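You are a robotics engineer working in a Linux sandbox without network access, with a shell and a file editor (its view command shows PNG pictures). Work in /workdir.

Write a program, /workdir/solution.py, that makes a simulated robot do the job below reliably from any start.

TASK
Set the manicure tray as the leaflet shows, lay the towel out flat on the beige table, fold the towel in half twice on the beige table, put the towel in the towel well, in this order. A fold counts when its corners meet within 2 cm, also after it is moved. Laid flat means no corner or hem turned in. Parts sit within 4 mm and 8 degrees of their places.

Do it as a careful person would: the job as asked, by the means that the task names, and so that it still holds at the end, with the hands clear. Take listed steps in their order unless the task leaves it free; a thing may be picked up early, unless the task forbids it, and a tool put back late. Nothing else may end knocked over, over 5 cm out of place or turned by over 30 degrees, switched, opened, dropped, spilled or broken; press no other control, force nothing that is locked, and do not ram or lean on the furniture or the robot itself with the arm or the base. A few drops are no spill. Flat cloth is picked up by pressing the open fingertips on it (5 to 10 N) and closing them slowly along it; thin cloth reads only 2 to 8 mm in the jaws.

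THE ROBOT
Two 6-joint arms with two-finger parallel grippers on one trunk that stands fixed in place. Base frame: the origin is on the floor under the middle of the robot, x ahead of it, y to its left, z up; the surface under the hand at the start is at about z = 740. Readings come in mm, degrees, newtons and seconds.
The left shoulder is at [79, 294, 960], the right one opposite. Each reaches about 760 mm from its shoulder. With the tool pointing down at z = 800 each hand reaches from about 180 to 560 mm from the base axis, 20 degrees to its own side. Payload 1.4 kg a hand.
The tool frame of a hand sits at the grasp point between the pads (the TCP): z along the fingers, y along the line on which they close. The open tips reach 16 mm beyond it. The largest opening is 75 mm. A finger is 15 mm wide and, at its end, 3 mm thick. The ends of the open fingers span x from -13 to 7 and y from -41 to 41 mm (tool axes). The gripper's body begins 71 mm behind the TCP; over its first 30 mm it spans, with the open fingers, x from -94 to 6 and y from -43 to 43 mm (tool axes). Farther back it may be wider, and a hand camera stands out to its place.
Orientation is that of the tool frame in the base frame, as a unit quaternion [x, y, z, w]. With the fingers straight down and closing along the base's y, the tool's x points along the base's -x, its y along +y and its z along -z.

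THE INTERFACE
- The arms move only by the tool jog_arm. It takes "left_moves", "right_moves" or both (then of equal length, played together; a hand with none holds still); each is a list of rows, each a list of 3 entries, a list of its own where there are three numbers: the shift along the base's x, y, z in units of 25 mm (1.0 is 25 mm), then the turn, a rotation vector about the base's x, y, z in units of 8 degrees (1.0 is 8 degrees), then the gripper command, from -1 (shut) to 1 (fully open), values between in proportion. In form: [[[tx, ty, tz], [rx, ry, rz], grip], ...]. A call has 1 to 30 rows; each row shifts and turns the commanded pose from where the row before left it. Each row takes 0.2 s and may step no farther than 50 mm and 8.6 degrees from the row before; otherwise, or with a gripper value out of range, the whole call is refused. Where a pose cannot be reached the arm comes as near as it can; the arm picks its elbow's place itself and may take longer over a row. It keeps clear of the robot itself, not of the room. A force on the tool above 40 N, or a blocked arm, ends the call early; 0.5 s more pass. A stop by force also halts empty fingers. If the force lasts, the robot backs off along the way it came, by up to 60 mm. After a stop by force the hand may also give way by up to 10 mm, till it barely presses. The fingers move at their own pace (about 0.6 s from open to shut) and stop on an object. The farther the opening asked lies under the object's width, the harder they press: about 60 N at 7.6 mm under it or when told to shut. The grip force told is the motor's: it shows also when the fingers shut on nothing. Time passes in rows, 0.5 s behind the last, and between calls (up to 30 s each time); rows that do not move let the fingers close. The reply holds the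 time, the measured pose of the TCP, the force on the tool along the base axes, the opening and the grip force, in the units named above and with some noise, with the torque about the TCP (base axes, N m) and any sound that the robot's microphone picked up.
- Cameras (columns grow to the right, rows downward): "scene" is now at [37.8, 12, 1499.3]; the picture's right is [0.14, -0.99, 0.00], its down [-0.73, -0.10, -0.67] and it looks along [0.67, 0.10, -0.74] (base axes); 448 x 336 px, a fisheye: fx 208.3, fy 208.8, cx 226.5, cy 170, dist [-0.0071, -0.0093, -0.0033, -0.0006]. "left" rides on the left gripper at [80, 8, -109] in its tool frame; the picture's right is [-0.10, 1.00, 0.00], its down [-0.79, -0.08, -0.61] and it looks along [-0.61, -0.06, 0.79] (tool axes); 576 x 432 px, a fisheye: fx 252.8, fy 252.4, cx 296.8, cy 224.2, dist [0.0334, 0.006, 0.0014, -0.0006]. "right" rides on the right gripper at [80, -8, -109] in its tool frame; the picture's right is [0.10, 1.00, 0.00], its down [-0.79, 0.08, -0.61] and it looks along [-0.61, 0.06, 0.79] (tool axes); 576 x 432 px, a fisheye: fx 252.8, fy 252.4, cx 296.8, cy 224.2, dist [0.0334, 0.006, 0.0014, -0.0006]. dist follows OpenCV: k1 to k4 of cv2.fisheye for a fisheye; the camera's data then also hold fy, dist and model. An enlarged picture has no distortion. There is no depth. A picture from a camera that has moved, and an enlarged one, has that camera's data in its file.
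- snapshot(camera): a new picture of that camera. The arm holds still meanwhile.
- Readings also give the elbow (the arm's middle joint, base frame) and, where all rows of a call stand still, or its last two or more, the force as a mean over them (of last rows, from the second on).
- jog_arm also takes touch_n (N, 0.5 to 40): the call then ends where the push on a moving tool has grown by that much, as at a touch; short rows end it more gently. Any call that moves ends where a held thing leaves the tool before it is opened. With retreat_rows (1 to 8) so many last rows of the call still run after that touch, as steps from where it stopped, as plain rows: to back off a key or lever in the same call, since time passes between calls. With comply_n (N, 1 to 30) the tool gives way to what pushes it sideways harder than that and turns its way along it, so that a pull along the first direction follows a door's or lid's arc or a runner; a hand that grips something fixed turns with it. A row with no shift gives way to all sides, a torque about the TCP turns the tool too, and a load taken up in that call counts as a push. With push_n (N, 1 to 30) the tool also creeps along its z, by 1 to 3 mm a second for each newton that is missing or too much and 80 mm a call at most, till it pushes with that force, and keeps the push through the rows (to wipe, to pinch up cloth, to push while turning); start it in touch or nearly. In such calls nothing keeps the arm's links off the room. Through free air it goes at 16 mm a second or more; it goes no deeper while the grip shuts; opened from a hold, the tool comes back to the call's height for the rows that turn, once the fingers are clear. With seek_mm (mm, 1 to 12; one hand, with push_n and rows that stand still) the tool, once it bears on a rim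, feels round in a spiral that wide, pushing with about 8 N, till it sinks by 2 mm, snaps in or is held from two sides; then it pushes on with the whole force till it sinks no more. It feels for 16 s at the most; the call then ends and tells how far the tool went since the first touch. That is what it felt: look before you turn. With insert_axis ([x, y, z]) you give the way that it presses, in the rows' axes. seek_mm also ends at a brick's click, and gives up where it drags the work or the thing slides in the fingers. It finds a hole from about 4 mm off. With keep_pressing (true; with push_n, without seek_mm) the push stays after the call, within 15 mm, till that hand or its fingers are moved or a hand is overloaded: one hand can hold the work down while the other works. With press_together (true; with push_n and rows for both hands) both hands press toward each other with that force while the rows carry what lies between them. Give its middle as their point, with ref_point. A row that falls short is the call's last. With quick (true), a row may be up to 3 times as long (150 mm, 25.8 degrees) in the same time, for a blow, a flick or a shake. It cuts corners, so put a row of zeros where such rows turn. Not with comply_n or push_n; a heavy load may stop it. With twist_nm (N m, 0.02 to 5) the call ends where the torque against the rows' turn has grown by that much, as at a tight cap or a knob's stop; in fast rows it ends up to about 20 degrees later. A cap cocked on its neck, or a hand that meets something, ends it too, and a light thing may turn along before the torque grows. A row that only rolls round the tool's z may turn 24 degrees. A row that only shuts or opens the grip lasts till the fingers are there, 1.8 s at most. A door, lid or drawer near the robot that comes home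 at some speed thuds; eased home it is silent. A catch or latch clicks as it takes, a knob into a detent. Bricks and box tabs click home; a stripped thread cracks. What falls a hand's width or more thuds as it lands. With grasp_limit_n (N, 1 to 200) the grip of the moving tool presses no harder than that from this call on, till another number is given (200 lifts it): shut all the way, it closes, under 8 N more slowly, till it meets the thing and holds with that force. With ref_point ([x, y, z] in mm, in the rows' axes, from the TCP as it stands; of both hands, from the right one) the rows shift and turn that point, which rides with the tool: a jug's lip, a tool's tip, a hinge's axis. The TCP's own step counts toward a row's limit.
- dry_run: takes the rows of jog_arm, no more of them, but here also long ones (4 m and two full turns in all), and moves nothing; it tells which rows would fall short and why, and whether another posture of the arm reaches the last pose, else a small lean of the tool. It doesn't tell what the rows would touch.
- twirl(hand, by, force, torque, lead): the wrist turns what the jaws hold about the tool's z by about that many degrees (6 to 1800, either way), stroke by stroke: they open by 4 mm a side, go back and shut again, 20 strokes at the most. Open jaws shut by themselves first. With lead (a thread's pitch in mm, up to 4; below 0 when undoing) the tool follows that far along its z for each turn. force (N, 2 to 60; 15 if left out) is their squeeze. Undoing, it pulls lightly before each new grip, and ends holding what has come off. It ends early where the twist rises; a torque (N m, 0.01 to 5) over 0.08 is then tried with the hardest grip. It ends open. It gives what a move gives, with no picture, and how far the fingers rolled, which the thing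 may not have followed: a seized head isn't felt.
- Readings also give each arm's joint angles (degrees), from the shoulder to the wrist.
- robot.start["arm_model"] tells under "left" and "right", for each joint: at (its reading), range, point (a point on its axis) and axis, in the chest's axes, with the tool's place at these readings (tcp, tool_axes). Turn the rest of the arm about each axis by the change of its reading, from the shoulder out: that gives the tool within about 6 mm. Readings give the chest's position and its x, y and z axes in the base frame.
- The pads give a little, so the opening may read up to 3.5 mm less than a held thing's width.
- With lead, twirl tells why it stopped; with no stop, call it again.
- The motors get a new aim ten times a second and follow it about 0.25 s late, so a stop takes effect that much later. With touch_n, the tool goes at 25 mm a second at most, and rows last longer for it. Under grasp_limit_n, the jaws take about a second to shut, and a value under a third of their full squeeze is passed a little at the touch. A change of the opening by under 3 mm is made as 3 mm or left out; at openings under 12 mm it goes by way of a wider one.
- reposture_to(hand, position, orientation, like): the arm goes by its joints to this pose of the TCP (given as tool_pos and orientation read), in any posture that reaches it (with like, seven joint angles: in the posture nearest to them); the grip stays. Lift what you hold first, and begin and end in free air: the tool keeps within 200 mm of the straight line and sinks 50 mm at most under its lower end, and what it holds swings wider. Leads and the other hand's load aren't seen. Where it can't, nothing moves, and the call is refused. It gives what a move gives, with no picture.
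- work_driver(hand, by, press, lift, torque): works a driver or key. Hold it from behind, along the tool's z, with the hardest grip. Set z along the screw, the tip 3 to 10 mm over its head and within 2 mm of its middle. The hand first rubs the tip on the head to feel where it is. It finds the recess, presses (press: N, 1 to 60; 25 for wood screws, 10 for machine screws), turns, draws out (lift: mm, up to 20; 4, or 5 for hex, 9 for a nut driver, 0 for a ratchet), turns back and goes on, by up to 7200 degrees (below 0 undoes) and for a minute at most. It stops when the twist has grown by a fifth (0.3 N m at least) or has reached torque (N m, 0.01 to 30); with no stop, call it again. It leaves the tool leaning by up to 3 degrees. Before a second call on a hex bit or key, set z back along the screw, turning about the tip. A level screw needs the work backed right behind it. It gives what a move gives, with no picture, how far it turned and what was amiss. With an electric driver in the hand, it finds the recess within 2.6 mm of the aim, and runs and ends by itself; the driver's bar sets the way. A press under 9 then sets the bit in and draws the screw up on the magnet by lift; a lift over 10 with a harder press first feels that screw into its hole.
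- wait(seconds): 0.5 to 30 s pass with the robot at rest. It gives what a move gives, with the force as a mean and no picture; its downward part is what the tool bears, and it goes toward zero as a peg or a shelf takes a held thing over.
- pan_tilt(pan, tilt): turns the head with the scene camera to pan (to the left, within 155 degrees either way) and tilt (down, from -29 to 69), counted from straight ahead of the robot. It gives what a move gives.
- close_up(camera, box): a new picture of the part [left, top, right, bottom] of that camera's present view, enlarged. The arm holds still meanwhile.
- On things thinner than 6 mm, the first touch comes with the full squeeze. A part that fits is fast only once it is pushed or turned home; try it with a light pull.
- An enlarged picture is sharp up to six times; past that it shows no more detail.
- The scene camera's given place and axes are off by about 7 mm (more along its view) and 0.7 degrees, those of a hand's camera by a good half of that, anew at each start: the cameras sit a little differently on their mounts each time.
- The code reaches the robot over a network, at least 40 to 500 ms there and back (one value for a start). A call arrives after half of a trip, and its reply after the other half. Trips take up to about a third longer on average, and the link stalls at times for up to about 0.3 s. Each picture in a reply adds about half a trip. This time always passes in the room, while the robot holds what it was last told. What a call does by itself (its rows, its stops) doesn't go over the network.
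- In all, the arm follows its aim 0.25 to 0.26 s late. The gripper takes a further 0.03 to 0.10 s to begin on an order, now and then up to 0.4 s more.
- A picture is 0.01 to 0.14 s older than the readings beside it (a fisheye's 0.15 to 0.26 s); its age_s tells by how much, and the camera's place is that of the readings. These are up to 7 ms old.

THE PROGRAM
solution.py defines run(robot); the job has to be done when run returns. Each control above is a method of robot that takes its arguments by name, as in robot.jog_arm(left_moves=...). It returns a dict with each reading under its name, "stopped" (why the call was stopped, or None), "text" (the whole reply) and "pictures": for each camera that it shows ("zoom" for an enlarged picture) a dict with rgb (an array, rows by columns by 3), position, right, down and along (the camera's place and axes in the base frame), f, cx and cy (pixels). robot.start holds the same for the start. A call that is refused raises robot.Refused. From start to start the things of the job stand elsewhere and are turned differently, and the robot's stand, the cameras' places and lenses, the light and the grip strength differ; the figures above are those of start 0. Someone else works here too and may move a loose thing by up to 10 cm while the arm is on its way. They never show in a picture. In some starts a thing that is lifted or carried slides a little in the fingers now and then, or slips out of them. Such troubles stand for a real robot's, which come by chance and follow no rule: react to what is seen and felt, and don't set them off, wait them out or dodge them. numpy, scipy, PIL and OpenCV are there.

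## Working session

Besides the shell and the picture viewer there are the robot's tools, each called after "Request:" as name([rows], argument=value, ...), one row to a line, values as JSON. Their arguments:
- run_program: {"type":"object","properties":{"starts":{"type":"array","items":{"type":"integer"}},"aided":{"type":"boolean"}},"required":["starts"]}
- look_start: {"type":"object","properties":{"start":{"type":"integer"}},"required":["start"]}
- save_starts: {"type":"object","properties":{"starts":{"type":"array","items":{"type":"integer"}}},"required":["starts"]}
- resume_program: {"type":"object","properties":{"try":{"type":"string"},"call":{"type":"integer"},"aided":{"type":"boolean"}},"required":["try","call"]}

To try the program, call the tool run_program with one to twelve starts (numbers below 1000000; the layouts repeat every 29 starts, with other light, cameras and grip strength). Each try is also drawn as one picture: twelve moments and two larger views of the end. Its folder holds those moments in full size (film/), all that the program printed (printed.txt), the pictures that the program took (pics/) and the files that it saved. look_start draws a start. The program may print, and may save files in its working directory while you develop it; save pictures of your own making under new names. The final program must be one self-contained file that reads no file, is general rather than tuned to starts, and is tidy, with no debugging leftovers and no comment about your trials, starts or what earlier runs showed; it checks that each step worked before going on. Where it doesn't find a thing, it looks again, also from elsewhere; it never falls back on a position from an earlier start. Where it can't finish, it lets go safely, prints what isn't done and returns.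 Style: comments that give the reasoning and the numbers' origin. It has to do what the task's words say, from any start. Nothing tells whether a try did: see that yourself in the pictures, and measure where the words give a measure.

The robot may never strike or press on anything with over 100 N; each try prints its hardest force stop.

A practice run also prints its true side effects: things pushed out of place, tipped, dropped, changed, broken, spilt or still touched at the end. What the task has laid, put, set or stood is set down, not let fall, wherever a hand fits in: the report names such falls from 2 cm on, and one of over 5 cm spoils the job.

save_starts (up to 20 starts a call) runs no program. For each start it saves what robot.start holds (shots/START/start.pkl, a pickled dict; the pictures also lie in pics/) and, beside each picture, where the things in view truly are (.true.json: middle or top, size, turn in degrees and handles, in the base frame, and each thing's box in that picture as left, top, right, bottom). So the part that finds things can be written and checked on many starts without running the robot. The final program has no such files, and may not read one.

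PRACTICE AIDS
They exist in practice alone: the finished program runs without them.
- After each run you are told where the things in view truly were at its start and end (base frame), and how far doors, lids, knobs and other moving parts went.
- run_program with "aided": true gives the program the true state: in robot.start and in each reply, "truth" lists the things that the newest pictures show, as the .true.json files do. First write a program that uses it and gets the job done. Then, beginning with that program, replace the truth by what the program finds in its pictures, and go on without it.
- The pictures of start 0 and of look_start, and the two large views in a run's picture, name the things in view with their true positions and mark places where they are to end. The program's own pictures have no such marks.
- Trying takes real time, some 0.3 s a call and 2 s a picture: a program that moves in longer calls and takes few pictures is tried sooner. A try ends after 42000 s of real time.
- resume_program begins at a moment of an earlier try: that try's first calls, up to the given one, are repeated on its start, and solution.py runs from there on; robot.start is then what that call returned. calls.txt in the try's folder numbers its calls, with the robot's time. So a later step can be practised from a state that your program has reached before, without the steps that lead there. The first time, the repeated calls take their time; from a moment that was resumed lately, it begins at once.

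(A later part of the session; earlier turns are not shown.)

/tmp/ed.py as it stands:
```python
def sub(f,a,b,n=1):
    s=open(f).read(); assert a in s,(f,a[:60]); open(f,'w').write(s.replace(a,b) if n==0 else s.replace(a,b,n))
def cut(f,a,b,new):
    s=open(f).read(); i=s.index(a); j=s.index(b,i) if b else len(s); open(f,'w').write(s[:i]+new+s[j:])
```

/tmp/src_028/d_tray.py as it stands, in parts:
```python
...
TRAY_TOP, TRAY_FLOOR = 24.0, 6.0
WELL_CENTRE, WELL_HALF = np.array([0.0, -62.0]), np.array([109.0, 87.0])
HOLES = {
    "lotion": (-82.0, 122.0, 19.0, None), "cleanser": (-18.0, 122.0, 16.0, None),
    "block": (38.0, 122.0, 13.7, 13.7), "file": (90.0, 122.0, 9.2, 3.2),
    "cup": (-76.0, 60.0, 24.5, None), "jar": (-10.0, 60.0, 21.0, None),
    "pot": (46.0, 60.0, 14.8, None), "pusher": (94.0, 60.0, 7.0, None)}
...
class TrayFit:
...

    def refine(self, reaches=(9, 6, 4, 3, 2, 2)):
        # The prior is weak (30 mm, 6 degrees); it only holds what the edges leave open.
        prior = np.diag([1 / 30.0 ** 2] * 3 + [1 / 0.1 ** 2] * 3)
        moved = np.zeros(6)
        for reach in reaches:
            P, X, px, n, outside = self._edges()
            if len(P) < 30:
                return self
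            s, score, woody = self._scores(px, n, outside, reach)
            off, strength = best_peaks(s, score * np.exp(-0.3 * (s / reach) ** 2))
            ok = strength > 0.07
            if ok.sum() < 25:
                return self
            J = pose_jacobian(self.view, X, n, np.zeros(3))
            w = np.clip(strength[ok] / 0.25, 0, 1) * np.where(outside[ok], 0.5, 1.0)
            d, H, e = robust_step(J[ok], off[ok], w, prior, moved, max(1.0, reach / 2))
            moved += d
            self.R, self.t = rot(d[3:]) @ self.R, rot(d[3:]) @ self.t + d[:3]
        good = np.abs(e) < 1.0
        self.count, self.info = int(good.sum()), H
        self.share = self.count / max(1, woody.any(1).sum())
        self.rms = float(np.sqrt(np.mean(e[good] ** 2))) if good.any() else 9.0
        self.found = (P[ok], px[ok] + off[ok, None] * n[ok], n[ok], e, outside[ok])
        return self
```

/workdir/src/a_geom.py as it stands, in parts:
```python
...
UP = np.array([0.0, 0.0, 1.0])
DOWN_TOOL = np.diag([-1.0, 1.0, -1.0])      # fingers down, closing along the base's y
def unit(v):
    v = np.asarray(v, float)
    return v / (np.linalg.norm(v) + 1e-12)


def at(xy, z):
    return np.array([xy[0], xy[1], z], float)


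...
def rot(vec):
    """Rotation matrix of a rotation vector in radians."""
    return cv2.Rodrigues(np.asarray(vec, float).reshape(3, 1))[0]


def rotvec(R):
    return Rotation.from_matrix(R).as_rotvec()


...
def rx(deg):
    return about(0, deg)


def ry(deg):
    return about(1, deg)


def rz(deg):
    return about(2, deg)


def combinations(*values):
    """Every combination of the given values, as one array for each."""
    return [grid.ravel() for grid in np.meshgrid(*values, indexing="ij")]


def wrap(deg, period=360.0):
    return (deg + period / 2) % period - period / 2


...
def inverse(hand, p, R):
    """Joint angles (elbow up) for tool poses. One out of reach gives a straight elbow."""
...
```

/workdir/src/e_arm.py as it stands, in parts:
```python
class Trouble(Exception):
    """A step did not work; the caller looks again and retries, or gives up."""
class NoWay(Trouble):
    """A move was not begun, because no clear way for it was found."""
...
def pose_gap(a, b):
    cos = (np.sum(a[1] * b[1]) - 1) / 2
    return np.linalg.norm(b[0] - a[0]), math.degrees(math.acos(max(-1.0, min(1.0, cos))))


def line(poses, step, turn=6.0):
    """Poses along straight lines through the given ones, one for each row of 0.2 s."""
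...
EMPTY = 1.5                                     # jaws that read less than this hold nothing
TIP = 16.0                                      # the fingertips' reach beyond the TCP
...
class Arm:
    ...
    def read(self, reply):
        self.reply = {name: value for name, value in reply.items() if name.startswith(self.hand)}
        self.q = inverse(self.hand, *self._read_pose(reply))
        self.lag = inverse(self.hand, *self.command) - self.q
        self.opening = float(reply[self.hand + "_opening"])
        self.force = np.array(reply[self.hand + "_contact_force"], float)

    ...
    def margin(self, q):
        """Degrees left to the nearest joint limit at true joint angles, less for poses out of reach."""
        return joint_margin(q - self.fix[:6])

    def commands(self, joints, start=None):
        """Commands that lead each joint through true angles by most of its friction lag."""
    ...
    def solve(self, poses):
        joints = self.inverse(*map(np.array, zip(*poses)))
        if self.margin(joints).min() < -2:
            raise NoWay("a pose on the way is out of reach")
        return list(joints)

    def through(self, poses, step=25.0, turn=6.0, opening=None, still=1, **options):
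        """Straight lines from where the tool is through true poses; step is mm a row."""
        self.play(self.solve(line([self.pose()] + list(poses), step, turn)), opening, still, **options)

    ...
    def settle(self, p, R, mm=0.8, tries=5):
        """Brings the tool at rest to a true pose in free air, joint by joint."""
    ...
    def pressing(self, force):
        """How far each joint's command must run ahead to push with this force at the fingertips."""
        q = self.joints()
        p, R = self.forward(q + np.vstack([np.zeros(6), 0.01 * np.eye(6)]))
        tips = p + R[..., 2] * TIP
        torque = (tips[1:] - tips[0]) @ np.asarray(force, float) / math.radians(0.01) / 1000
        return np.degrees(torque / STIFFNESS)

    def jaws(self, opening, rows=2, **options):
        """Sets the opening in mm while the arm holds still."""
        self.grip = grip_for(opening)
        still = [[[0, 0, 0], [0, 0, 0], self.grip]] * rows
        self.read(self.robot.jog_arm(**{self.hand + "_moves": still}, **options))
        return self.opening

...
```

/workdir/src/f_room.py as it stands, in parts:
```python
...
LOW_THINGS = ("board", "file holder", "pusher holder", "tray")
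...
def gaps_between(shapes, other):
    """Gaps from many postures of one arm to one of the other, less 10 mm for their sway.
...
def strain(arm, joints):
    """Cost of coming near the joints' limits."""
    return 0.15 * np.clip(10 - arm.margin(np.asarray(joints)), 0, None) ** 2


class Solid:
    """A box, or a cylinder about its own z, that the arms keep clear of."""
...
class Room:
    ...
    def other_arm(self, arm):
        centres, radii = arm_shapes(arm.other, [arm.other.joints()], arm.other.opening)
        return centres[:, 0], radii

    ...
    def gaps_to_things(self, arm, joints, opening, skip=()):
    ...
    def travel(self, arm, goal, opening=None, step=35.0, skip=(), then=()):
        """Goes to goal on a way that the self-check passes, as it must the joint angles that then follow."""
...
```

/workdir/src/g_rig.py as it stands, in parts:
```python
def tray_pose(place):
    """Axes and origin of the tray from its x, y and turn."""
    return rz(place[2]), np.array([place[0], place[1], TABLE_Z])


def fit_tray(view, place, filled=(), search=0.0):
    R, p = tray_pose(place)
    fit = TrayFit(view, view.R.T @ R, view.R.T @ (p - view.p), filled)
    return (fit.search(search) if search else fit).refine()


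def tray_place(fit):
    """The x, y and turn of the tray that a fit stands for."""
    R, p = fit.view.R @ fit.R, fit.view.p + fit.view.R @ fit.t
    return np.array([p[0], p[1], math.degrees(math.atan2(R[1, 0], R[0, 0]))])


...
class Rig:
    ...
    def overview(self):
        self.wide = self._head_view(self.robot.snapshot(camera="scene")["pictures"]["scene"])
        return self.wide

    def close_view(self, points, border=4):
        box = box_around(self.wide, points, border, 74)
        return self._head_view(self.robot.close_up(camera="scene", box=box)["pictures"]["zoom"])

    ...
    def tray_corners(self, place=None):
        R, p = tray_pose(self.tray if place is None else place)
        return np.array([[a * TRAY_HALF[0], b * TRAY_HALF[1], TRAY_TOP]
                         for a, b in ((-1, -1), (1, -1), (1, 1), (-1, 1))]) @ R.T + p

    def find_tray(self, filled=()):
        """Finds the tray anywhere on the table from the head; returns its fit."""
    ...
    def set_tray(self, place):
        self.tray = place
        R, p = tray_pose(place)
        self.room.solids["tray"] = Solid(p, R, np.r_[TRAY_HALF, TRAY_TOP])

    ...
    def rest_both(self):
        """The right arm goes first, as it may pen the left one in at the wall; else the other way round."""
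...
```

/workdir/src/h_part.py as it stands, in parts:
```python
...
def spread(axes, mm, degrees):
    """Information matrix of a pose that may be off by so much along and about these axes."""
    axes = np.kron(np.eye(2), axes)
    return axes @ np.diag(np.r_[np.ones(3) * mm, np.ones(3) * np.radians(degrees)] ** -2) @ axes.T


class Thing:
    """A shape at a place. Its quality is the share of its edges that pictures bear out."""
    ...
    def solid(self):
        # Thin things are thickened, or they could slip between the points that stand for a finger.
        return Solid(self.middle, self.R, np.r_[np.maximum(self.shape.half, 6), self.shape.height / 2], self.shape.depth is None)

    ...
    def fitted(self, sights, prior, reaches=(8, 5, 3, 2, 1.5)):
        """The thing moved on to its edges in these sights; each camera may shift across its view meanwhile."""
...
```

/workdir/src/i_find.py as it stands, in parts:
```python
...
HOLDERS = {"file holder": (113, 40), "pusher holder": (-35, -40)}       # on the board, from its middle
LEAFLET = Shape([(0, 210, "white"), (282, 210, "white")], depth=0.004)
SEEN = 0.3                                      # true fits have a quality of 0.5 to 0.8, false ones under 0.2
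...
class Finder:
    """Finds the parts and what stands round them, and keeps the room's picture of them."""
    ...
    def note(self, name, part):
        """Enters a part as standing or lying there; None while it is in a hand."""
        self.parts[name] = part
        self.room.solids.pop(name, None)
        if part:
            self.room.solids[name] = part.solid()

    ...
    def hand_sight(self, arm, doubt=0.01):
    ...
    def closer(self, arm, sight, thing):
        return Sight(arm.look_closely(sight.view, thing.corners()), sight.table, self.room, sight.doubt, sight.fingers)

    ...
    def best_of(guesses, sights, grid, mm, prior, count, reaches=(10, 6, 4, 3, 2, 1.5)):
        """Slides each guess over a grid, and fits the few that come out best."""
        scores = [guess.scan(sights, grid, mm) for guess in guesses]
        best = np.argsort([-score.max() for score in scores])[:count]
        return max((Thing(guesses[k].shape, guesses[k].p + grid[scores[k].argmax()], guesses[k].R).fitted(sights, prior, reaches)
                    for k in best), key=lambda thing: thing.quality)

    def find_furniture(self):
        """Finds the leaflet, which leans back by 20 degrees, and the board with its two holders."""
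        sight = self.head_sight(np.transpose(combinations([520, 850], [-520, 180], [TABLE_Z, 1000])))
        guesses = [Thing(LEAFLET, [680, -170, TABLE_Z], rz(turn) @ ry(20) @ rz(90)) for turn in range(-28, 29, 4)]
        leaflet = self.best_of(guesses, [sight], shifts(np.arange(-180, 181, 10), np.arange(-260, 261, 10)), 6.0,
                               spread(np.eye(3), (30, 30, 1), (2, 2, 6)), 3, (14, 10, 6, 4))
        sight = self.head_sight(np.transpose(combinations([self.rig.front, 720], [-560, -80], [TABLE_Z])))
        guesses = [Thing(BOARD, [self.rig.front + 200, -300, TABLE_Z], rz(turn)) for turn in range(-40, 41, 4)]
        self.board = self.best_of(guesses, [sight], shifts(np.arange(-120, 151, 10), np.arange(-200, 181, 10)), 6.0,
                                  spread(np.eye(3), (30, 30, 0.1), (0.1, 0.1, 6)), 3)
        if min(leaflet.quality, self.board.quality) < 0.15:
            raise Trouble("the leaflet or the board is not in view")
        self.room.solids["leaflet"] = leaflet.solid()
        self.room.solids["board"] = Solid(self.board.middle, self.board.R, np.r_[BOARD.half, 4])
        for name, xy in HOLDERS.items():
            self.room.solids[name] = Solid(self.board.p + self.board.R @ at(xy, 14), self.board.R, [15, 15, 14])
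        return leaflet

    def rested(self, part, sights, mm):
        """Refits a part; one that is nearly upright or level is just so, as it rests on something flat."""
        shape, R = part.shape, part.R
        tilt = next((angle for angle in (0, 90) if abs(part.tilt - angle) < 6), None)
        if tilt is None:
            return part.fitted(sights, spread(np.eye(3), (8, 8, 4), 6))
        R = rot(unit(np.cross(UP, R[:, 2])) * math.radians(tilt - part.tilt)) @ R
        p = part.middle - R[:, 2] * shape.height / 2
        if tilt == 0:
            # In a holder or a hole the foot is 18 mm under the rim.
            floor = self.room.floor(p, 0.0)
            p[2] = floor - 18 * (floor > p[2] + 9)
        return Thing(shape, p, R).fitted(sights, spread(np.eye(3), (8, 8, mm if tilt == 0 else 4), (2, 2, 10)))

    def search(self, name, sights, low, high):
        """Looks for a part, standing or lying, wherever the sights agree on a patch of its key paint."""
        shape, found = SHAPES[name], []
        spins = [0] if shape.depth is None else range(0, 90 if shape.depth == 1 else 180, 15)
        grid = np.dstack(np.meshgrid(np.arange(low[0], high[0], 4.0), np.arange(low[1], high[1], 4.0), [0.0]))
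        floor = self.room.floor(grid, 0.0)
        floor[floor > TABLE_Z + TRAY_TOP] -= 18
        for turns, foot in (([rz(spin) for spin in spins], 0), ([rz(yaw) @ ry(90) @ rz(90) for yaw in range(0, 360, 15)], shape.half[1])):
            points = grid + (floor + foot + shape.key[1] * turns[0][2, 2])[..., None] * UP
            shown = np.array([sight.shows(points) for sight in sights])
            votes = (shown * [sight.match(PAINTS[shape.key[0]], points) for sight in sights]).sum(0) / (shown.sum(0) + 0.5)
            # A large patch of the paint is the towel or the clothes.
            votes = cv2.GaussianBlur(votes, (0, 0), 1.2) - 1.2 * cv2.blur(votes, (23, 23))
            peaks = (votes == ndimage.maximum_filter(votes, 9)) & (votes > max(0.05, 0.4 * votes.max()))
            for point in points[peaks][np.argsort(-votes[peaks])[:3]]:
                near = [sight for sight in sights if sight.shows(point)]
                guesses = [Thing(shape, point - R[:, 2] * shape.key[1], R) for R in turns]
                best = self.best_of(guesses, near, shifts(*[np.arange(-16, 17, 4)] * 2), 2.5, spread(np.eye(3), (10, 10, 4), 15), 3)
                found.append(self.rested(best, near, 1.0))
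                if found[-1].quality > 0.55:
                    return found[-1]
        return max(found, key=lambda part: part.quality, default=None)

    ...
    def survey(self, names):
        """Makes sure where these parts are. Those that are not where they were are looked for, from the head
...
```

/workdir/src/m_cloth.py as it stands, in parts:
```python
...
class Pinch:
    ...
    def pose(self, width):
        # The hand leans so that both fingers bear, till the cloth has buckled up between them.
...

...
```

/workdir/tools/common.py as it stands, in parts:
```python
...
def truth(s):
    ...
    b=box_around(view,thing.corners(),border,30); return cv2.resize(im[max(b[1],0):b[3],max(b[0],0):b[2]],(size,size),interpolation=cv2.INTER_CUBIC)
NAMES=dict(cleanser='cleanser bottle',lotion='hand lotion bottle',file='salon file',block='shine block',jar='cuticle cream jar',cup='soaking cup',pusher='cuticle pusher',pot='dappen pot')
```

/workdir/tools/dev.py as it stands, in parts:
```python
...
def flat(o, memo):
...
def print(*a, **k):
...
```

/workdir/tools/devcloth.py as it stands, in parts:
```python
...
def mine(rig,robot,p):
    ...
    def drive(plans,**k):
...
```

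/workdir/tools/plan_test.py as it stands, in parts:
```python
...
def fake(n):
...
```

View /workdir/v/m.png

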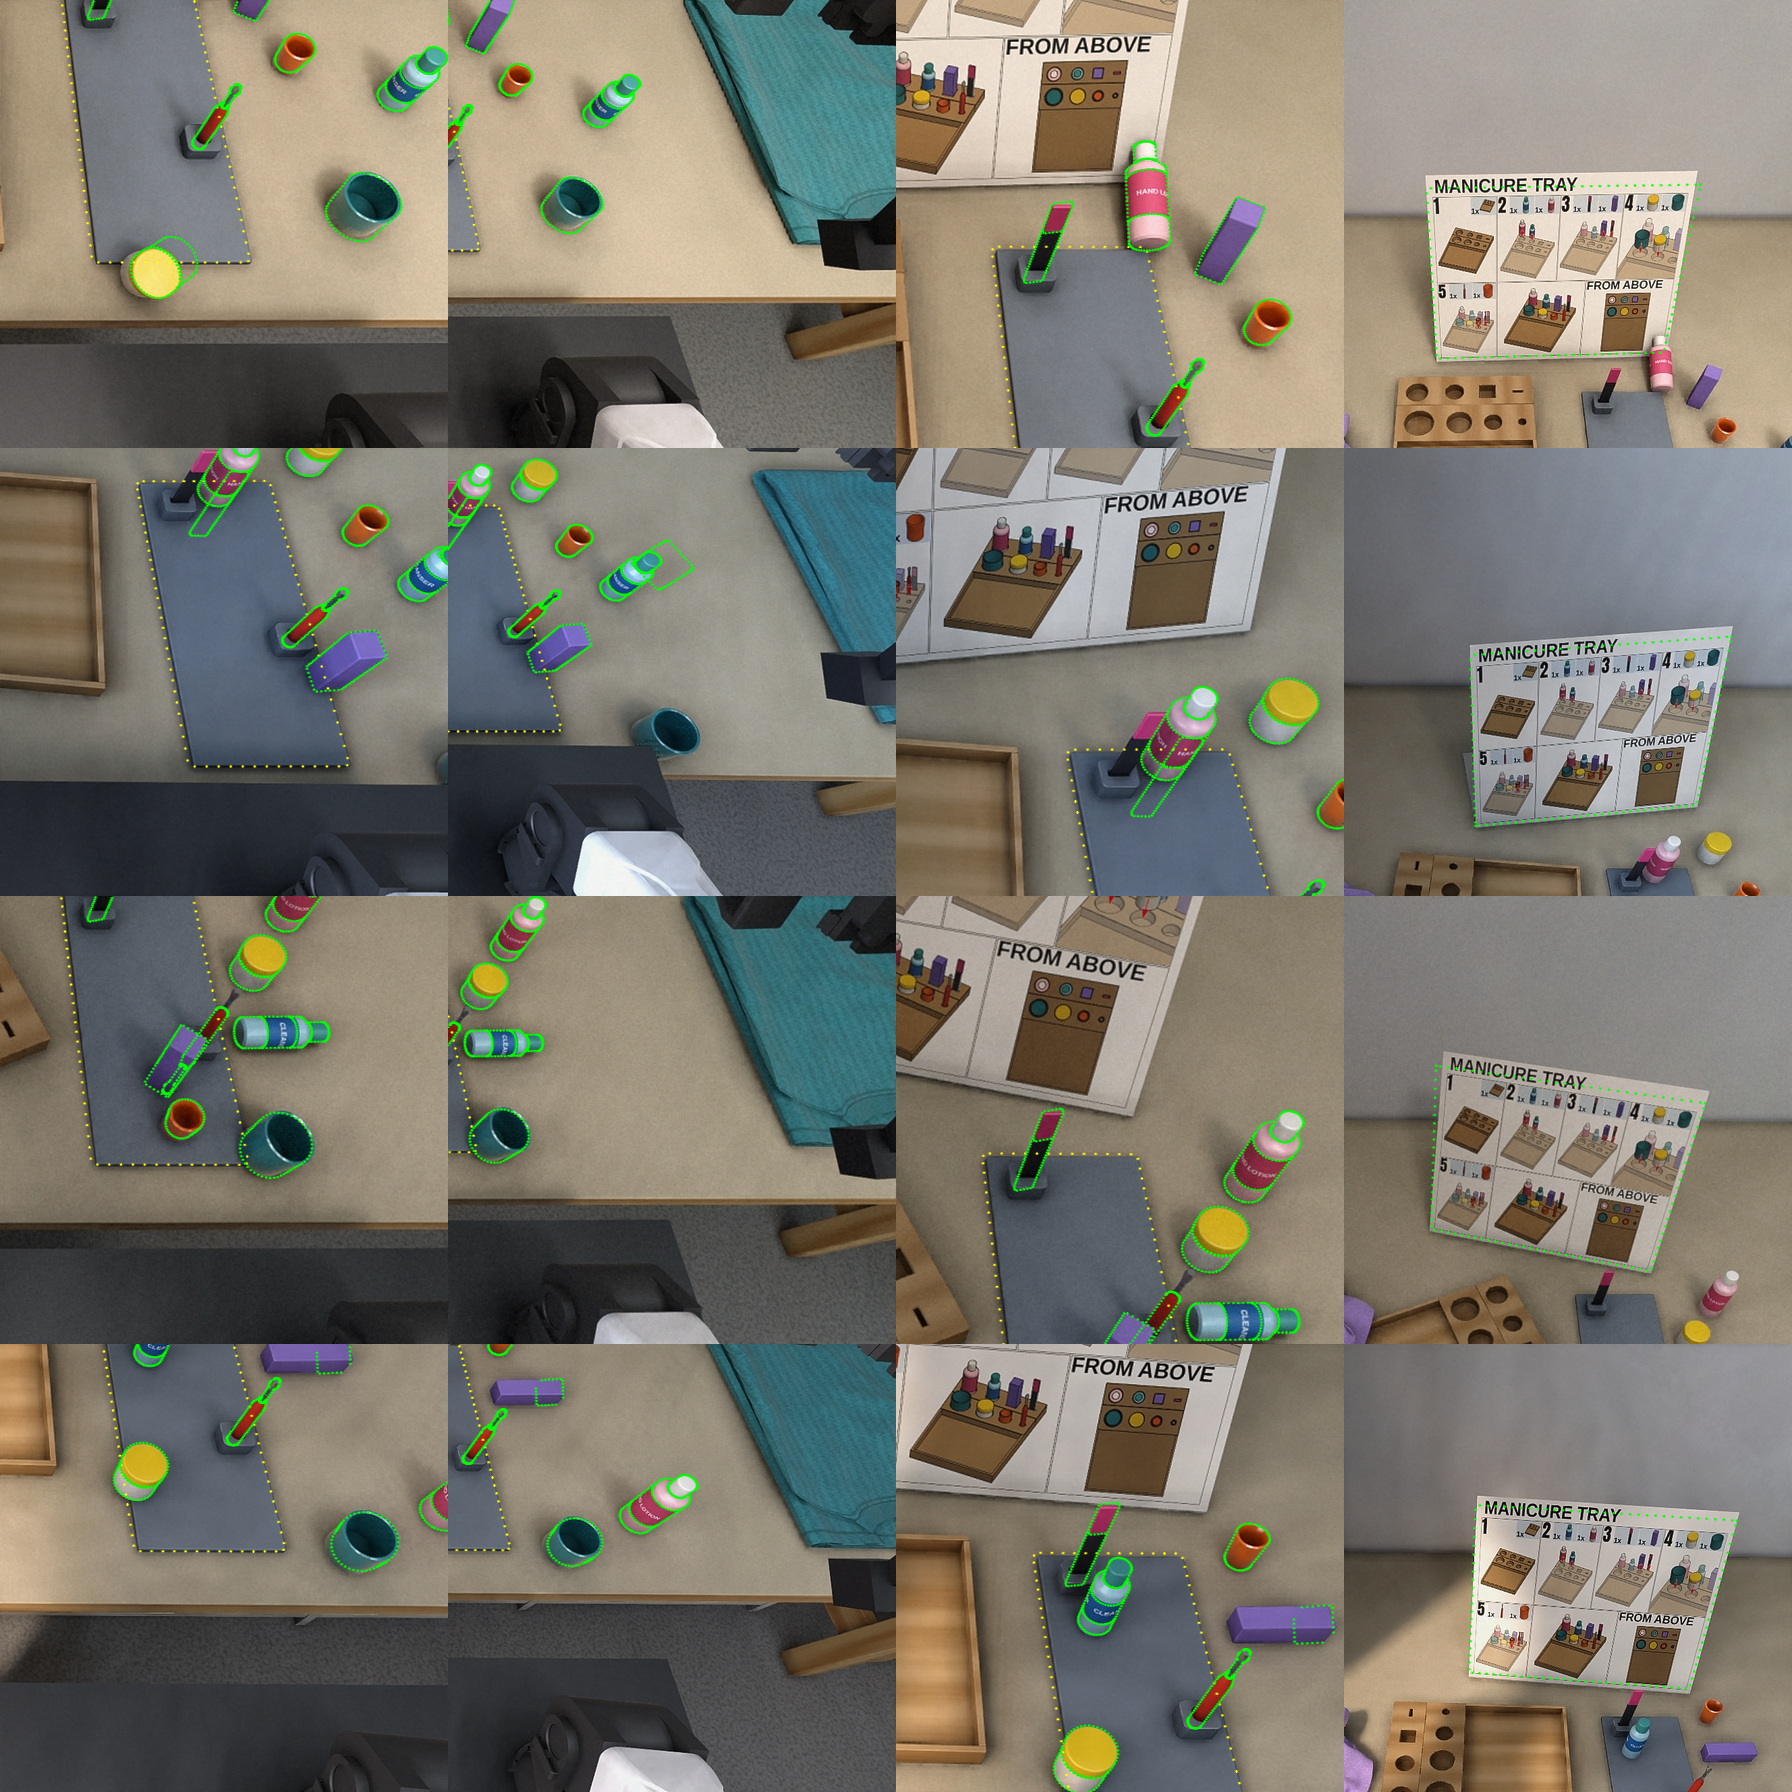

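```bash
cd /workdir; cat > src/j_set.py <<'E'


ORDER = ("cleanser", "lotion", "file", "block", "jar", "cup", "pusher", "pot")      # the leaflet's steps 2 to 5
HOLE_DEPTH = TRAY_TOP - TRAY_FLOOR
PAD = np.array([-2.0, 0.0, 4.0])                # where a part's axis crosses the pads (tool axes)
SQUEEZE = 22                                    # newtons: firm on the heaviest bottle, and no harm to plastic


class Grasps:
    """The ways to hold a shape, as tool poses in its own axes, by kind and by turn.

    The pads close across its axis, the hand leaning from it by some angle. The turns
    of one kind look alike, so it may be taken with one of them and set down with another."""

    def __init__(self, shape):
        self.turns = np.arange(0, 360, 15 if shape.depth is None else 90 if shape.depth == 1 else 180)
        side, lean, height = combinations((0, 90) if len(self.turns) == 2 else (0,),
                                          (-55, -45, -30, -15, 0, 15, 30, 42, 52, 62, 75, 90), shape.grips)
        self.R = rz(side[:, None] + self.turns) @ (ry(-lean) @ DOWN_TOOL)[:, None]
        self.p = height[:, None, None] * UP - self.R @ PAD
        self.width = 2 * np.where(side, *shape.half)
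        # The hand backs off till its tips are past the top or the side, and a little more.
        cos, sin = np.cos(np.radians(lean)) + 1e-6, np.abs(np.sin(np.radians(lean))) + 1e-6
        self.back = np.maximum(np.minimum((shape.height - height) / cos + 12, (shape.half[0] + 8 * cos) / sin + 12) + 20, 48)
        # With a lean of 15 degrees the camera sees both the part's foot and the tray well.
        self.cost = 0.008 * (lean - 15) ** 2 + 0.25 * side + 0.1 * np.abs(height - shape.height / 2)


class Move:
    """A planned way to take a part: the tool's pose, the jaws' room on each side, and where the part is to go."""

    def __init__(self, cost, arm=None, part=None, pose=None, width=0.0, room=0.0, back=0.0, goal=None):
        self.cost, self.arm, self.part, self.pose, self.width, self.room, self.back, self.goal = cost, arm, part, pose, width, room, back, goal

    def hover(self):
        return self.pose[0] - self.back * self.pose[1][:, 2], self.pose[1]


class Setting:
    """Puts the parts in their holes."""

    def __init__(self, rig):
        self.rig, self.room, self.finder = rig, rig.room, Finder(rig)
        self.held = None                        # the part in the hand, in the tool's axes

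    def hole(self, name, tray=None):
        R, p = tray or tray_pose(self.rig.tray)
        return Thing(SHAPES[name], p + R @ at(HOLES[name], TRAY_FLOOR), R)

    def is_set(self, name):
        part = self.finder.parts.get(name)
        return bool(part) and np.linalg.norm(part.p - self.hole(name).p) < 6 and part.tilt < 7

    def filled(self):
        return [name for name in ORDER if self.is_set(name)]

    def follow_tray(self):
        """Looks whether the tray has been moved; what stands in it has then gone along."""
        rig, filled = self.rig, self.filled()
        place = tray_place(rig.find_tray(filled))
        if (np.abs(wrap(place - rig.tray)) > [3.0, 3.0, 1.0]).any():
            rig.set_tray(place)
            for name in filled:
                self.finder.note(name, self.hole(name))

    def rate(self, arm, name, p, R, opening, back, most):
        """Tool poses round a part, raised by up to most mm till the tips clear what is under them, and their costs."""
        tips = p[:, None] + np.transpose(combinations([-9, 6], np.r_[-1, -0.6, 0.6, 1] * (opening / 2 + 3), [TIP])) @ np.swapaxes(R, 1, 2)
        rise = np.maximum((self.room.floor(tips, 2.0) + 1.5 - tips[..., 2]).max(1), 0)
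        p, cost, away = p + rise[:, None] * UP, 1.5 * rise + 999 * (rise > most), back[:, None] * R[..., 2]
        for k, point in enumerate((p, p - away / 2, p - away, p + 45 * UP)):
            joints = arm.inverse(point, R)
            cost[arm.margin(joints) < 3] = 999
            some = cost < 300
            if some.any():
                gaps, shapes = self.room.gaps_to_things(arm, joints[some], opening, (name,) + LOW_THINGS)
                gaps = np.minimum(gaps, gaps_between(shapes, self.room.other_arm(arm)))
                low = (shapes[0][0][..., 2] - shapes[1] - self.room.floor(shapes[0][0], 2.0)).min(1)
                cost[some] += (strain(arm, joints[some]) + 0.12 * np.clip(18 - gaps, 0, None) ** 2) * (1, 0.3, 0.3, 0.3)[k]
                cost[some] += 999 * ((gaps < 2.5) | (low < 1))
        return p, cost

    def rate_grasps(self, arm, name, part, room, most):
        grasps = Grasps(part.shape)
        p, R = part.p + grasps.p @ part.R.T, part.R @ grasps.R
        p, cost = self.rate(arm, name, p.reshape(-1, 3), R.reshape(-1, 3, 3), grasps.width.max() + 2 * room,
                            np.repeat(grasps.back, len(grasps.turns)), most)
        return p.reshape(grasps.p.shape), R, cost.reshape(grasps.p.shape[:2])

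    def plan(self, name, part, goal, arms):
        """The best way for one of these arms to take the part so that it can also set it down at goal."""
        shape, best = part.shape, Move(300.0)
        grasps, parts = Grasps(shape), [part]
        if shape.depth is None:
            across = unit(np.cross(UP, part.R[:, 2])) if part.tilt > 3 else unit(np.cross(part.R[:, 2], [1, 0, 0]))
            parts = [Thing(shape, part.p, np.c_[np.cross(across, part.R[:, 2]), across, part.R[:, 2]])]
        elif shape.depth == 1 and part.tilt > 45:
            parts.append(Thing(shape, part.at(shape.height), part.R @ rx(180)))
        for arm in arms:
            setting = grasps.cost + self.rate_grasps(arm, name, goal, 5.0, 6.0)[2].min(1) + 20 * (arm.hand == "left")
            for part, room in ((part, room) for part in parts for room in (9.0, 5.0) if setting.min() + 4 * (9 - room) < best.cost):
                p, R, cost = self.rate_grasps(arm, name, part, room, 12.0)
                cost += setting[:, None] + 4 * (9 - room) + 0.1 * np.abs(arm.inverse(p, R) - arm.joints()).max(-1)
                k = np.unravel_index(cost.argmin(), cost.shape)
                if cost[k] < best.cost:
                    best = Move(cost[k], arm, part, (p[k], R[k]), grasps.width[k[0]], room, grasps.back[k[0]], goal)
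        return best

    def stops(self, name):
        """Places in the empty towel well where a part can be stood, or laid, to be taken anew."""
        shape, (R, p) = SHAPES[name], tray_pose(self.rig.tray)
        spots = [p + R @ at(WELL_CENTRE + [u, 0], TRAY_FLOOR) for u in (-45, 45)]
        stood = [Thing(shape, spot, rz(turn)) for spot in spots for turn in (0, 45)[:1 + (shape.depth == 1)]] * (shape.half.min() > 10)
        middle = p + R @ at(WELL_CENTRE, TRAY_FLOOR + shape.half[1])
        return stood + [Thing(shape, middle - axes[:, 2] * shape.height / 2, axes) for axes in rz(np.arange(0, 360, 45)) @ ry(90) @ rz(90)]

    def choose(self, name):
        """The best next move for a part: into its hole, or else to a stop from where it can go there."""
        part, hole, arms = self.finder.parts[name], self.hole(name), list(self.rig.arms.values())[::-1]
        best = self.plan(name, part, hole, arms)
        least = best.cost
        for stop in self.stops(name):
            # Setting down and taking anew is a risk of its own, the more so for a part that can roll.
            detour = 80 + 50 * (stop.tilt > 45)
            first = self.plan(name, part, stop, arms) if detour < least else best
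            if first.cost + detour < least:
                total = first.cost + detour + self.plan(name, stop, hole, arms).cost
                least, best = min((least, best), (total, first), key=lambda choice: choice[0])
        if not best.arm:
            raise Trouble("no hand can get at the %s" % name)
        return best

    def look_again(self, arm, name):
        """Refits the part and its neighbours from the hand, which makes up for the arm's own errors there."""
        finder, sight = self.finder, self.finder.hand_sight(arm)
        for other, part in list(finder.parts.items()):
            if other == name or part and not self.is_set(other) and np.linalg.norm(part.middle - finder.parts[name].middle) < 110:
                found = finder.refitted(part, [finder.closer(arm, sight, part) if other == name else sight])
                if found.quality > SEEN:
                    finder.note(other, found)
                elif other == name:
                    finder.note(name, None)
                    raise Trouble("the %s is no longer there" % name)
        return finder.parts[name]

    def pick(self, name, move):
        arm, shape = move.arm, SHAPES[name]
        for _ in range(3):
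            hover = arm.inverse(*move.hover())
            wide = next((mm for mm in (75.0, 55.0) if mm > move.width + 18 and self.room.gaps(arm, [hover], mm)[0] > 10), move.width + 2 * move.room)
            self.room.travel(arm, hover, wide, then=[arm.inverse(*move.pose)])
            arm.jaws(wide)
            move = self.plan(name, self.look_again(arm, name), move.goal, [arm])
            if not move.arm:
                raise Trouble("the hand cannot get at the %s" % name)
            if (np.array(pose_gap(arm.pose(), move.hover())) < (15, 8)).all():
                break
        else:
            raise Trouble("the %s looks different from each side" % name)
        p, R = move.pose
        arm.through([move.hover()], opening=move.width + 2 * move.room, still=2)
        arm.through([(p - (move.back - 12) * R[:, 2], R)], step=10.0)
        arm.settle(p - (move.back - 12) * R[:, 2], R, mm=1.2, tries=3)
        arm.through([(p - 5 * R[:, 2], R)], step=8.0)
        arm.settle(p, R, mm=1.0, tries=3)
        if abs(arm.jaws(0, rows=6, grasp_limit_n=SQUEEZE) - move.width + 1.5) > 4 or arm.opening < EMPTY:
            self.release(arm, move.width + 2 * move.room, move.back)
            self.finder.note(name, None)
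            raise Trouble("the jaws did not close on the %s" % name)
        # Closing has moved the part into the plane between the pads.
        p, R = arm.pose()
        axes, middle = R.T @ move.part.R, (move.part.middle - p) @ R * [1, 0, 1]
        axes = rot(np.cross(axes[:, 2], unit(axes[:, 2] * [1, 0, 1]))) @ axes
        self.hold(arm, Thing(shape, middle - axes[:, 2] * shape.height / 2, axes))
        self.finder.note(name, None)
        arm.through([(p + 45 * UP, R)], step=9.0, still=2)

    def hold(self, arm, held):
        radius = np.linalg.norm(held.shape.half) if held.shape.depth else held.shape.half[0]
        self.held = held
        arm.load = np.array([np.r_[held.at(z), radius + 1] for z in np.linspace(0.6 * radius, held.shape.height - 0.6 * radius, 6)])

    def see_held(self, arm):
        """Measures how the part sits in the fingers, where it may have slid; returns the wide sight."""
        (p, R), held, sight = arm.pose(), self.held, self.finder.hand_sight(arm)
        part = Thing(held.shape, p + R @ held.p, R @ held.R)
        close, prior = self.finder.closer(arm, sight, part), spread(R, (4, 1.5, 4), (1.2, 6, 1.2))
        found = part.fitted([close], prior, (6, 4, 2, 1.5, 1.5))
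        if found.quality < 0.45:
            guesses = [Thing(part.shape, p + turn @ (part.p - p), turn @ part.R) for turn in R @ ry(np.arange(-40, 41, 10)) @ R.T]
            grid = np.transpose(combinations(np.arange(-16, 17, 4), [0], np.arange(-16, 29, 4))) @ R.T
            found = max(found, self.finder.best_of(guesses, [sight], grid, 2.5, prior, 3), key=lambda thing: thing.quality)
        if found.quality > SEEN:
            self.hold(arm, Thing(part.shape, (found.p - p) @ R, R.T @ found.R))
        return sight

    def tool_for(self, goal, turn):
        R = goal.R @ rz(turn) @ self.held.R.T
        return goal.p - R @ self.held.p, R

    def release(self, arm, opening, back):
        self.held, arm.load = None, np.zeros((0, 4))
        arm.jaws(opening, rows=4, grasp_limit_n=200)
        p, R = arm.pose()
        arm.through([(p - back * R[:, 2], R)], step=9.0, still=2)

    def put(self, name, move, goal):
        """Brings the held part to goal, its hole or a stop, and lets go there."""
        arm, turns, opening = move.arm, Grasps(goal.shape).turns, move.width + 10
        in_hole = np.linalg.norm(goal.p - self.hole(name).p) < 1
        self.see_held(arm)
        load, arm.load = arm.load, np.zeros((0, 4))
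        p, R = self.tool_for(goal, turns)
        raised, cost = self.rate(arm, name, p, R, opening, np.full(len(turns), move.back), 9.0)
        k, arm.load = (cost + 0.05 * np.abs(arm.inverse(p, R) - arm.joints()).max(1)).argmin(), load
        if cost[k] > 300:
            raise NoWay("the %s cannot be set down as it is held" % name)
        # Where the fingertips would meet the tray first, the part is let go those few mm above its floor.
        p, R, short = p[k], R[k], raised[k, 2] - p[k, 2]
        self.room.travel(arm, arm.inverse(p + 45 * UP, R), step=25.0, then=[arm.inverse(p, R)])
        for tries in range(4):
            for rise in (HOLE_DEPTH + 12, HOLE_DEPTH + 5)[:1 + in_hole]:
                arm.through([(p + rise * UP, R)], step=8.0, still=3)
                sight = self.see_held(arm)
                if in_hole:
                    goal = self.hole(name, self.see_tray(sight, name))
                p, R = self.tool_for(goal, turns[k])
            arm.settle(p + (HOLE_DEPTH + 2) * UP, R, mm=0.7)
            if self.lower(arm, p + (short or -1) * UP, R):
                break
        else:
            arm.through([(p + 45 * UP, R)], step=8.0)
            raise NoWay("the %s does not go down into its place" % name)
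        self.release(arm, opening, move.back)
        self.finder.note(name, goal)
        self.look_again(arm, name)

    def see_tray(self, sight, name):
        """The tray's axes and origin as this hand sees them."""
        fit = fit_tray(sight.view, self.rig.tray, self.filled() + [name], near=True)
        if fit.count < 40 or fit.share < 0.45:
            raise Trouble("the tray is not where it was")
        return sight.view.R @ fit.R, sight.view.p + sight.view.R @ fit.t

    def lower(self, arm, p, R):
        """Lowers the tool to this pose, pushing a little if it stays short; tells whether it got there."""
        way = arm.commands(arm.solve(line([arm.pose(), (p, R)], 3.0)))
        drive({arm: (way + way[-1:] * 2, [arm.grip] * (len(way) + 2))})
        for newtons in (2, 5):
            if arm.pose()[0][2] - p[2] > 3:
                drive({arm: ([way[-1] + arm.pressing([0, 0, -newtons])] * 2, [arm.grip] * 2)})
        return arm.pose()[0][2] - p[2] < 5

    def put_back(self, name, move):
        """After a mishap: sets down what is still held where it came from, or else in the well."""
        arm = move.arm
        if arm.opening > max(EMPTY, move.width - 8):
            for goal in [move.part] + self.stops(name):
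                with contextlib.suppress(Trouble):
                    return self.held and self.put(name, move, goal)
        if self.held:
            self.held, arm.load = None, np.zeros((0, 4))
            arm.jaws(75, rows=4, grasp_limit_n=200)

    def set_part(self, name):
        """Tells whether the part stands in its hole after at most eight goes."""
        for _ in range(8):
            move = None
            try:
                self.rig.rest_both()
                self.follow_tray()
                if name in self.finder.survey([other for other in ORDER if not self.is_set(other)]):
                    raise Trouble("the %s is nowhere to be seen" % name)
                if not self.is_set(name):
                    move = self.choose(name)
                    self.pick(name, move)
                    self.put(name, move, move.goal)
            except Trouble as trouble:
                print("Tray:", trouble)
                if self.held:
                    self.put_back(name, move)
            if self.is_set(name):
                return True
        return False
E
cat > /tmp/e1.py <<'E'
exec(open('/tmp/ed.py').read())
f='src/i_find.py'
cut(f,'    def rested(','    def search(','''    def refitted(self, part, sights):
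        """Fits a part anew near where it was found."""
        return part.fitted(sights, spread(np.eye(3), (5, 5, 2), 0.8 if part.tilt < 1 else (4, 4, 8)) if part.shape.depth is None
                           else spread(np.eye(3), (5, 5, 2), (2, 2, 8)))

    def rested(self, part, sights):
        """Fits a part again; one that is nearly upright or level is just so, as it rests on something flat."""
        shape, R = part.shape, part.R
        tilt = next((angle for angle in (0, 90) if abs(part.tilt - angle) < 7), None)
        if tilt is None:
            return part.fitted(sights, spread(np.eye(3), (8, 8, 4), 6))
        R = rot(unit(np.cross(UP, R[:, 2])) * math.radians(tilt - part.tilt)) @ R
        p = part.middle - R[:, 2] * shape.height / 2
        if tilt == 0:
            # In a holder or a hole the foot is 18 mm under the rim.
            floor = self.room.floor(p, 0.0)
            p[2] = floor - 18 * (floor > p[2] + 9)
        return Thing(shape, p, R).fitted(sights, spread(np.eye(3), (8, 8, 1 if tilt == 0 else 4), (1, 1, 10)))

''')
sub(f,'self.rested(best, near, 1.0)','self.rested(best, near)')
sub(f,'(282, 210, "white")','(297, 210, "white")')
sub(f,'ry(20) @ rz(90)','ry(27) @ rz(90)'); sub(f,'leans back by 20','leans back by 27')
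f='src/d_tray.py'
sub(f,'''    def refine(self, reaches=(9, 6, 4, 3, 2, 2)):
        # The prior is weak (30 mm, 6 degrees); it only holds what the edges leave open.
        prior = np.diag([1 / 30.0 ** 2] * 3 + [1 / 0.1 ** 2] * 3)''','''    def refine(self, reaches=(9, 6, 4, 3, 2, 2), doubt=30.0):
        # The prior (doubt mm, and a fifth as many degrees) only holds what the edges leave open.
        prior = np.diag([1 / doubt ** 2] * 3 + [(300 / doubt) ** 2] * 3)''')
sub('src/g_rig.py','filled=(), search=0.0):','filled=(), search=0.0, near=False):')
sub('src/g_rig.py','else fit).refine()','else fit).refine(doubt=2.0 if near else 30.0)')
E
python /tmp/e1.py; cat tools/plan_test.py; cat tools/mock.py
```

```text
# planning only, on an ideal robot, for every layout: heap hem -> turn_over -> lay_toward
import time,io,contextlib
src=open('/workdir/tools/mock.py').read(); exec(src[:src.index('os.makedirs')]); exec(open('/workdir/tools/devcloth.py').read())
class M2(Mock):
    def dry_run(s,**k): return dict(text='ok')
def fake(n):
    m=M2(n); m.truth=truth(n); rig=Rig(m); t=m.truth; tb=t['beige table']; rig.front=tb['top'][0]-412; rig.side=tb['top'][1]+915
    for a in rig.arms.values(): a.set_fix(np.zeros(29))
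    rig.room.solids["wall"] = upright_box([-600, rig.side + 12, 0], [1500, rig.side + 500, 2500]); rig.room.solids["sill"] = upright_box([-600, rig.side - 38, 985], [rig.front + 200, rig.side + 500, 1035])
    tr=t['manicure tray']; rig.set_tray(np.r_[tr['centre'][:2],tr['yaw']])
    true_solids(rig,m)
    for k in [k for k in rig.room.solids if ' ' in k and not k.startswith('set') and k!='manicure board']: del rig.room.solids[k]
    for h,a in rig.arms.items(): m.pose[h]=a.command=forward(h,rig.rest_joints(h)); a.read(m.rep())
    rig.overview(); return m,rig
def poly(P):
    P=np.array(P,float); pts=np.vstack([a+(b-a)*np.arange(0,1,1/np.linalg.norm(b-a))[:,None] for a,b in zip(P,np.roll(P,-1,0))]); return Outline(pts)
if __name__=='__main__':
  o0,c0=pickle.load(open('/workdir/runs/026_start19/t01.pkl','rb'))[2:]
  for n in map(int,sys.argv[1:]):
    m,rig=fake(n); T=Towel(rig); c=np.array(m.truth['towel']['own_corners'])[:,:2]
    R=rz(direction(c[0]-c[2])-direction(c0[0,:2]-c0[2,:2]))[:2,:2]; o=Outline((o0-c0[2,:2])@R.T+c[2]); t0=time.process_time(); msg=[]
    hems=hems_of(o); h=hems[0]; S=T.site
    for name,f in (('heap',lambda: T.turn_over(h) if T.room_for_right(h) else (msg.append('SHIFT'),T.shift(o,h))),('toward',lambda:T.lay_toward(hems_of(poly([S.at(0,0),S.at(332,0),S.at(332,260),S.at(0,260)]))[0] if 0 else min(hems_of(poly([S.at(0,0),S.at(332,0),S.at(332,260),S.at(0,260)]))[:2],key=lambda h:h.holds[0][0][0])))):
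        try: f(); rig.rest_both()
        except Trouble as e:
            msg.append((name,str(e),[a.pose()[0].round().tolist() for a in rig.arms.values()])); m,rig=fake(n); T=Towel(rig)
    print(n,S.origin,'%.0f'%direction(S.ahead),'reach %.0f'%S.reach(738),'hem cost %.0f span %.0f'%(h.cost,h.span),[round(x.cost) for x in hems[1:3]],'cpu %.0f t %.0f'%(time.process_time()-t0,m.t),msg,flush=True)
# kinematic stand-in for smoke tests: python tools/mock.py START
import sys,os,pickle,runpy,numpy as np
exec(open('/workdir/tools/common.py').read())
class Mock:
    class Refused(Exception): pass
    def __init__(s,n):
        s.start=pickle.load(open(f'/workdir/shots/{n}/start.pkl','rb')); s.start['truth']=list(truth(n).values()); s.t=0
        s.pose={h:(np.array(s.start[h+'_tool_pos']),Rotation.from_quat(s.start[h+'_orientation']).as_matrix()) for h in SIDE}; s.op={h:75. for h in SIDE}
    def rep(s):
        r=dict(s.start); r['time_s']=s.t
        for h in SIDE: r[h+'_tool_pos']=s.pose[h][0].tolist(); r[h+'_orientation']=Rotation.from_matrix(s.pose[h][1]).as_quat().tolist(); r[h+'_opening']=max(5.5,s.op[h])
        return r
    def jog_arm(s,**k):
        for h in SIDE:
            rows=k.get(h+'_moves') or []; assert len(rows)<=30
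            for t,w,g in rows:
                assert np.linalg.norm(t)<=2 and np.linalg.norm(w)*8<=8.6 and -1<=g<=1
                p,R=s.pose[h]; s.pose[h]=(p+25*np.array(t),rot(np.radians(8*np.array(w)))@R); s.op[h]=(g+1)*37.5
        s.t+=.5+.2*max(len(k.get(h+'_moves') or []) for h in SIDE); return s.rep()
    def snapshot(s,camera): return dict(pictures={camera:s.start['pictures'][camera]})
    def close_up(s,camera,box):
        pic=s.start['pictures'][camera]; v=View(pic); m=[(box[0]+box[2])/2,(box[1]+box[3])/2]; z=v.rays(np.array(m)); x=unit(np.cross(v.R[:,1],z)); y=np.cross(z,x)
        f=224/math.tan((box[2]-box[0])/2/v.f[0]); u,w=np.meshgrid(np.arange(448)-223.5,np.arange(448)-223.5)
        rgb=cv2.remap(v.rgb,v.project(v.p+u[...,None]*x+w[...,None]*y+f*z).astype(np.float32),None,cv2.INTER_CUBIC)
        return dict(pictures={'zoom':dict(rgb=rgb,position=v.p,right=x,down=y,along=z,f=f,cx=223.5,cy=223.5)})
    def __getattr__(s,n): return lambda **k: s.rep()
os.makedirs('/tmp/mock',exist_ok=True); os.chdir('/tmp/mock')
try: runpy.run_path('/workdir/solution.py')['run'](Mock(int(sys.argv[1])))
finally: print(open('log.txt').read()[-int(os.environ.get('N',2500)):])
```

```bash
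cd /workdir; cat >> tools/devcloth.py <<'E'
NAMES=dict(cleanser='cleanser bottle',lotion='hand lotion bottle',file='salon file',block='shine block',jar='cuticle cream jar',cup='soaking cup',pusher='cuticle pusher',pot='dappen pot')
def pack(s): return dict(view=s.view.__dict__,table=s.table,doubt=s.doubt,fingers=s.fingers and (s.fingers[0].__dict__,s.fingers[1].astype(np.uint8)))
def pose_of(t): return t and (t.p,t.R,t.quality)
def record(robot,S,keep=True):
    F=S.finder; rig=S.rig; n=[0]; cur={}
    def dump(tag,**d):
        n[0]+=1
        if keep: pickle.dump(dict(d,solids={k:v.__dict__ for k,v in rig.room.solids.items()},tray=rig.tray,front=rig.front,side=rig.side,truth=dict(robot.truth)),open('r%03d_%s.pkl'%(n[0],tag),'wb'))
    def wrap_(o,name,f):
        g=getattr(o,name); setattr(o,name,lambda *a,**k: f(g,*a,**k))
    def vs(name,p):
        t=robot.truth[NAMES[name]]; return '%s tilt %.0f/%d q %.2f'%((p.middle-mine(rig,robot,t['centre'])).round().astype(int).tolist(),p.tilt,t['tilt'],p.quality) if p else None
    def search(g,name,sights,low,high):
        p=g(name,sights,low,high)
        if cur.get('sights') is not sights: cur['sights']=sights; dump('survey',sights=[pack(s) for s in sights],low=low,high=high)
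        print(' found',name,vs(name,p)); return p
    wrap_(F,'search',search)
    def closer(g,*a): cur['close']=g(*a); return cur['close']
    wrap_(F,'closer',closer)
    def look_again(g,arm,name):
        before=F.parts[name]; tag='set' if S.is_set(name) else 'pick'
        try: return g(arm,name)
        finally:
            p=F.parts[name]; dump(tag+'_'+name,sight=pack(cur['close']),guess=pose_of(before),found=pose_of(p),tool=arm.pose())
            print('  '+tag,'look',p and '%s tilt %.0f q %.2f'%(p.middle-before.middle,p.tilt,p.quality))
    wrap_(S,'look_again',look_again)
    def choose(g,name):
        t=time.process_time(); m=g(name); cur['name']=name; cur['log']=[]; z=m.part.R.T@m.pose[1]
        print(name,'t %d call %d'%(robot.t,robot.n),m.arm.hand,'cost %.0f lean %.0f width %.0f room %.0f'%(m.cost,math.degrees(math.atan2(z[2,0],-z[2,2])),m.width,m.room),'STOP' if np.linalg.norm(m.goal.p-S.hole(name).p)>1 else '','cpu %.1f'%(time.process_time()-t)); return m
    wrap_(S,'choose',choose)
    def see_held(g,arm):
        before=S.held; s=g(arm); h=S.held; dump('held_'+cur['name'],sight=pack(cur['close']),guess=pose_of(before),found=pose_of(h),tool=arm.pose(),opening=arm.opening,filled=S.filled())
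        print('  held op %.1f'%arm.opening,'foot',h.p-before.p,'turn',np.degrees(rotvec(h.R@before.R.T)),'y %.1f'%h.middle[1],'SAME' if h is before else ''); return s
    wrap_(S,'see_held',see_held)
    def see_tray(g,sight,name):
        fit=fit_tray(sight.view,rig.tray,S.filled()+[name],near=True); R,p=sight.view.R@fit.R,sight.view.p+sight.view.R@fit.t
        print('  tray n %d share %.2f'%(fit.count,fit.share),S.hole(name,(R,p)).p-S.hole(name).p,np.degrees(rotvec(R@tray_pose(rig.tray)[0].T))); return g(sight,name)
    wrap_(S,'see_tray',see_tray)
    def lower(g,arm,p,R):
        ok=g(arm,p,R); print('  lower',ok,arm.pose()[0]-p,arm.force); return ok
    wrap_(S,'lower',lower)
def report(robot,S):
    S.rig.rest_both(); S.rig.overview(); S.rig.close_view(S.rig.tray_corners(),12); out=[]
    for n in ORDER:
        t=robot.truth[NAMES[n]]; d=mine(S.rig,robot,t['centre'])-S.hole(n).middle
        if np.linalg.norm(d)>3.5 or t['tilt']>5: out.append((n,d.round().tolist(),t['tilt']))
    print('PARTS t %d'%robot.t,'OK' if not out else out)
E
cat > /tmp/pp.py <<'E'
__name__='x'; exec(open('/workdir/tools/plan_test.py').read())
for n in map(int,sys.argv[1:]):
    m,rig=fake(n); S=Setting(rig); F=S.finder; t=m.truth; so=rig.room.solids
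    for k in [k for k in so if k not in('wall','sill','tray')]: del so[k]
    b=t['manicure board']; B=Thing(BOARD,at(b['centre'],740),rz(b['yaw']+90)); so['board']=Solid(B.middle,B.R,np.r_[BOARD.half,4])
    for name,xy in HOLDERS.items(): so[name]=Solid(B.p+B.R@at(xy,14),B.R,[15,15,14])
    l=t['manicure tray leaflet']; R=rz(l['yaw']+90); so['leaflet']=Thing(LEAFLET,at(l['centre'],740)-88*R[:,0],R@ry(27)@rz(90)).solid()
    for name in ORDER:
        T=t[NAMES[name]]; R=rz(T['yaw'])@ry(T['tilt']*(T['tilt']>5)); F.note(name,Thing(SHAPES[name],np.array(T['centre'])-R[:,2]*SHAPES[name].height/2,R))
    out=[]; t0=time.process_time()
    for name in ORDER:
        try:
            mv=S.choose(name); z=mv.part.R.T@mv.pose[1]
            out.append('%s %s%3.0f/%-3.0f%s'%(name[:3],'L' if mv.arm.hand=='left' else '',mv.cost,math.degrees(math.atan2(z[2,0],-z[2,2])),('STOP%d'%mv.goal.tilt) if np.linalg.norm(mv.goal.p-S.hole(name).p)>1 else ''))
        except Trouble as e: out.append(name[:3]+' NONE')
        F.note(name,S.hole(name))
    print('%2d'%n,*out,'cpu %.0f'%(time.process_time()-t0),flush=True)
E
python /tmp/pp.py $(seq 0 14) > /tmp/o1 2>&1 & python /tmp/pp.py $(seq 15 28) > /tmp/o2 2>&1; wait; cat /tmp/o1 /tmp/o2
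```

```text
Traceback (most recent call last):
  File "/tmp/pp.py", line 7, in <module>
    l=t['manicure tray leaflet']; R=rz(l['yaw']+90); so['leaflet']=Thing(LEAFLET,at(l['centre'],740)-88*R[:,0],R@ry(27)@rz(90)).solid()
      ~^^^^^^^^^^^^^^^^^^^^^^^^^
KeyError: 'manicure tray leaflet'
Traceback (most recent call last):
  File "/tmp/pp.py", line 7, in <module>
    l=t['manicure tray leaflet']; R=rz(l['yaw']+90); so['leaflet']=Thing(LEAFLET,at(l['centre'],740)-88*R[:,0],R@ry(27)@rz(90)).solid()
      ~^^^^^^^^^^^^^^^^^^^^^^^^^
KeyError: 'manicure tray leaflet'
```

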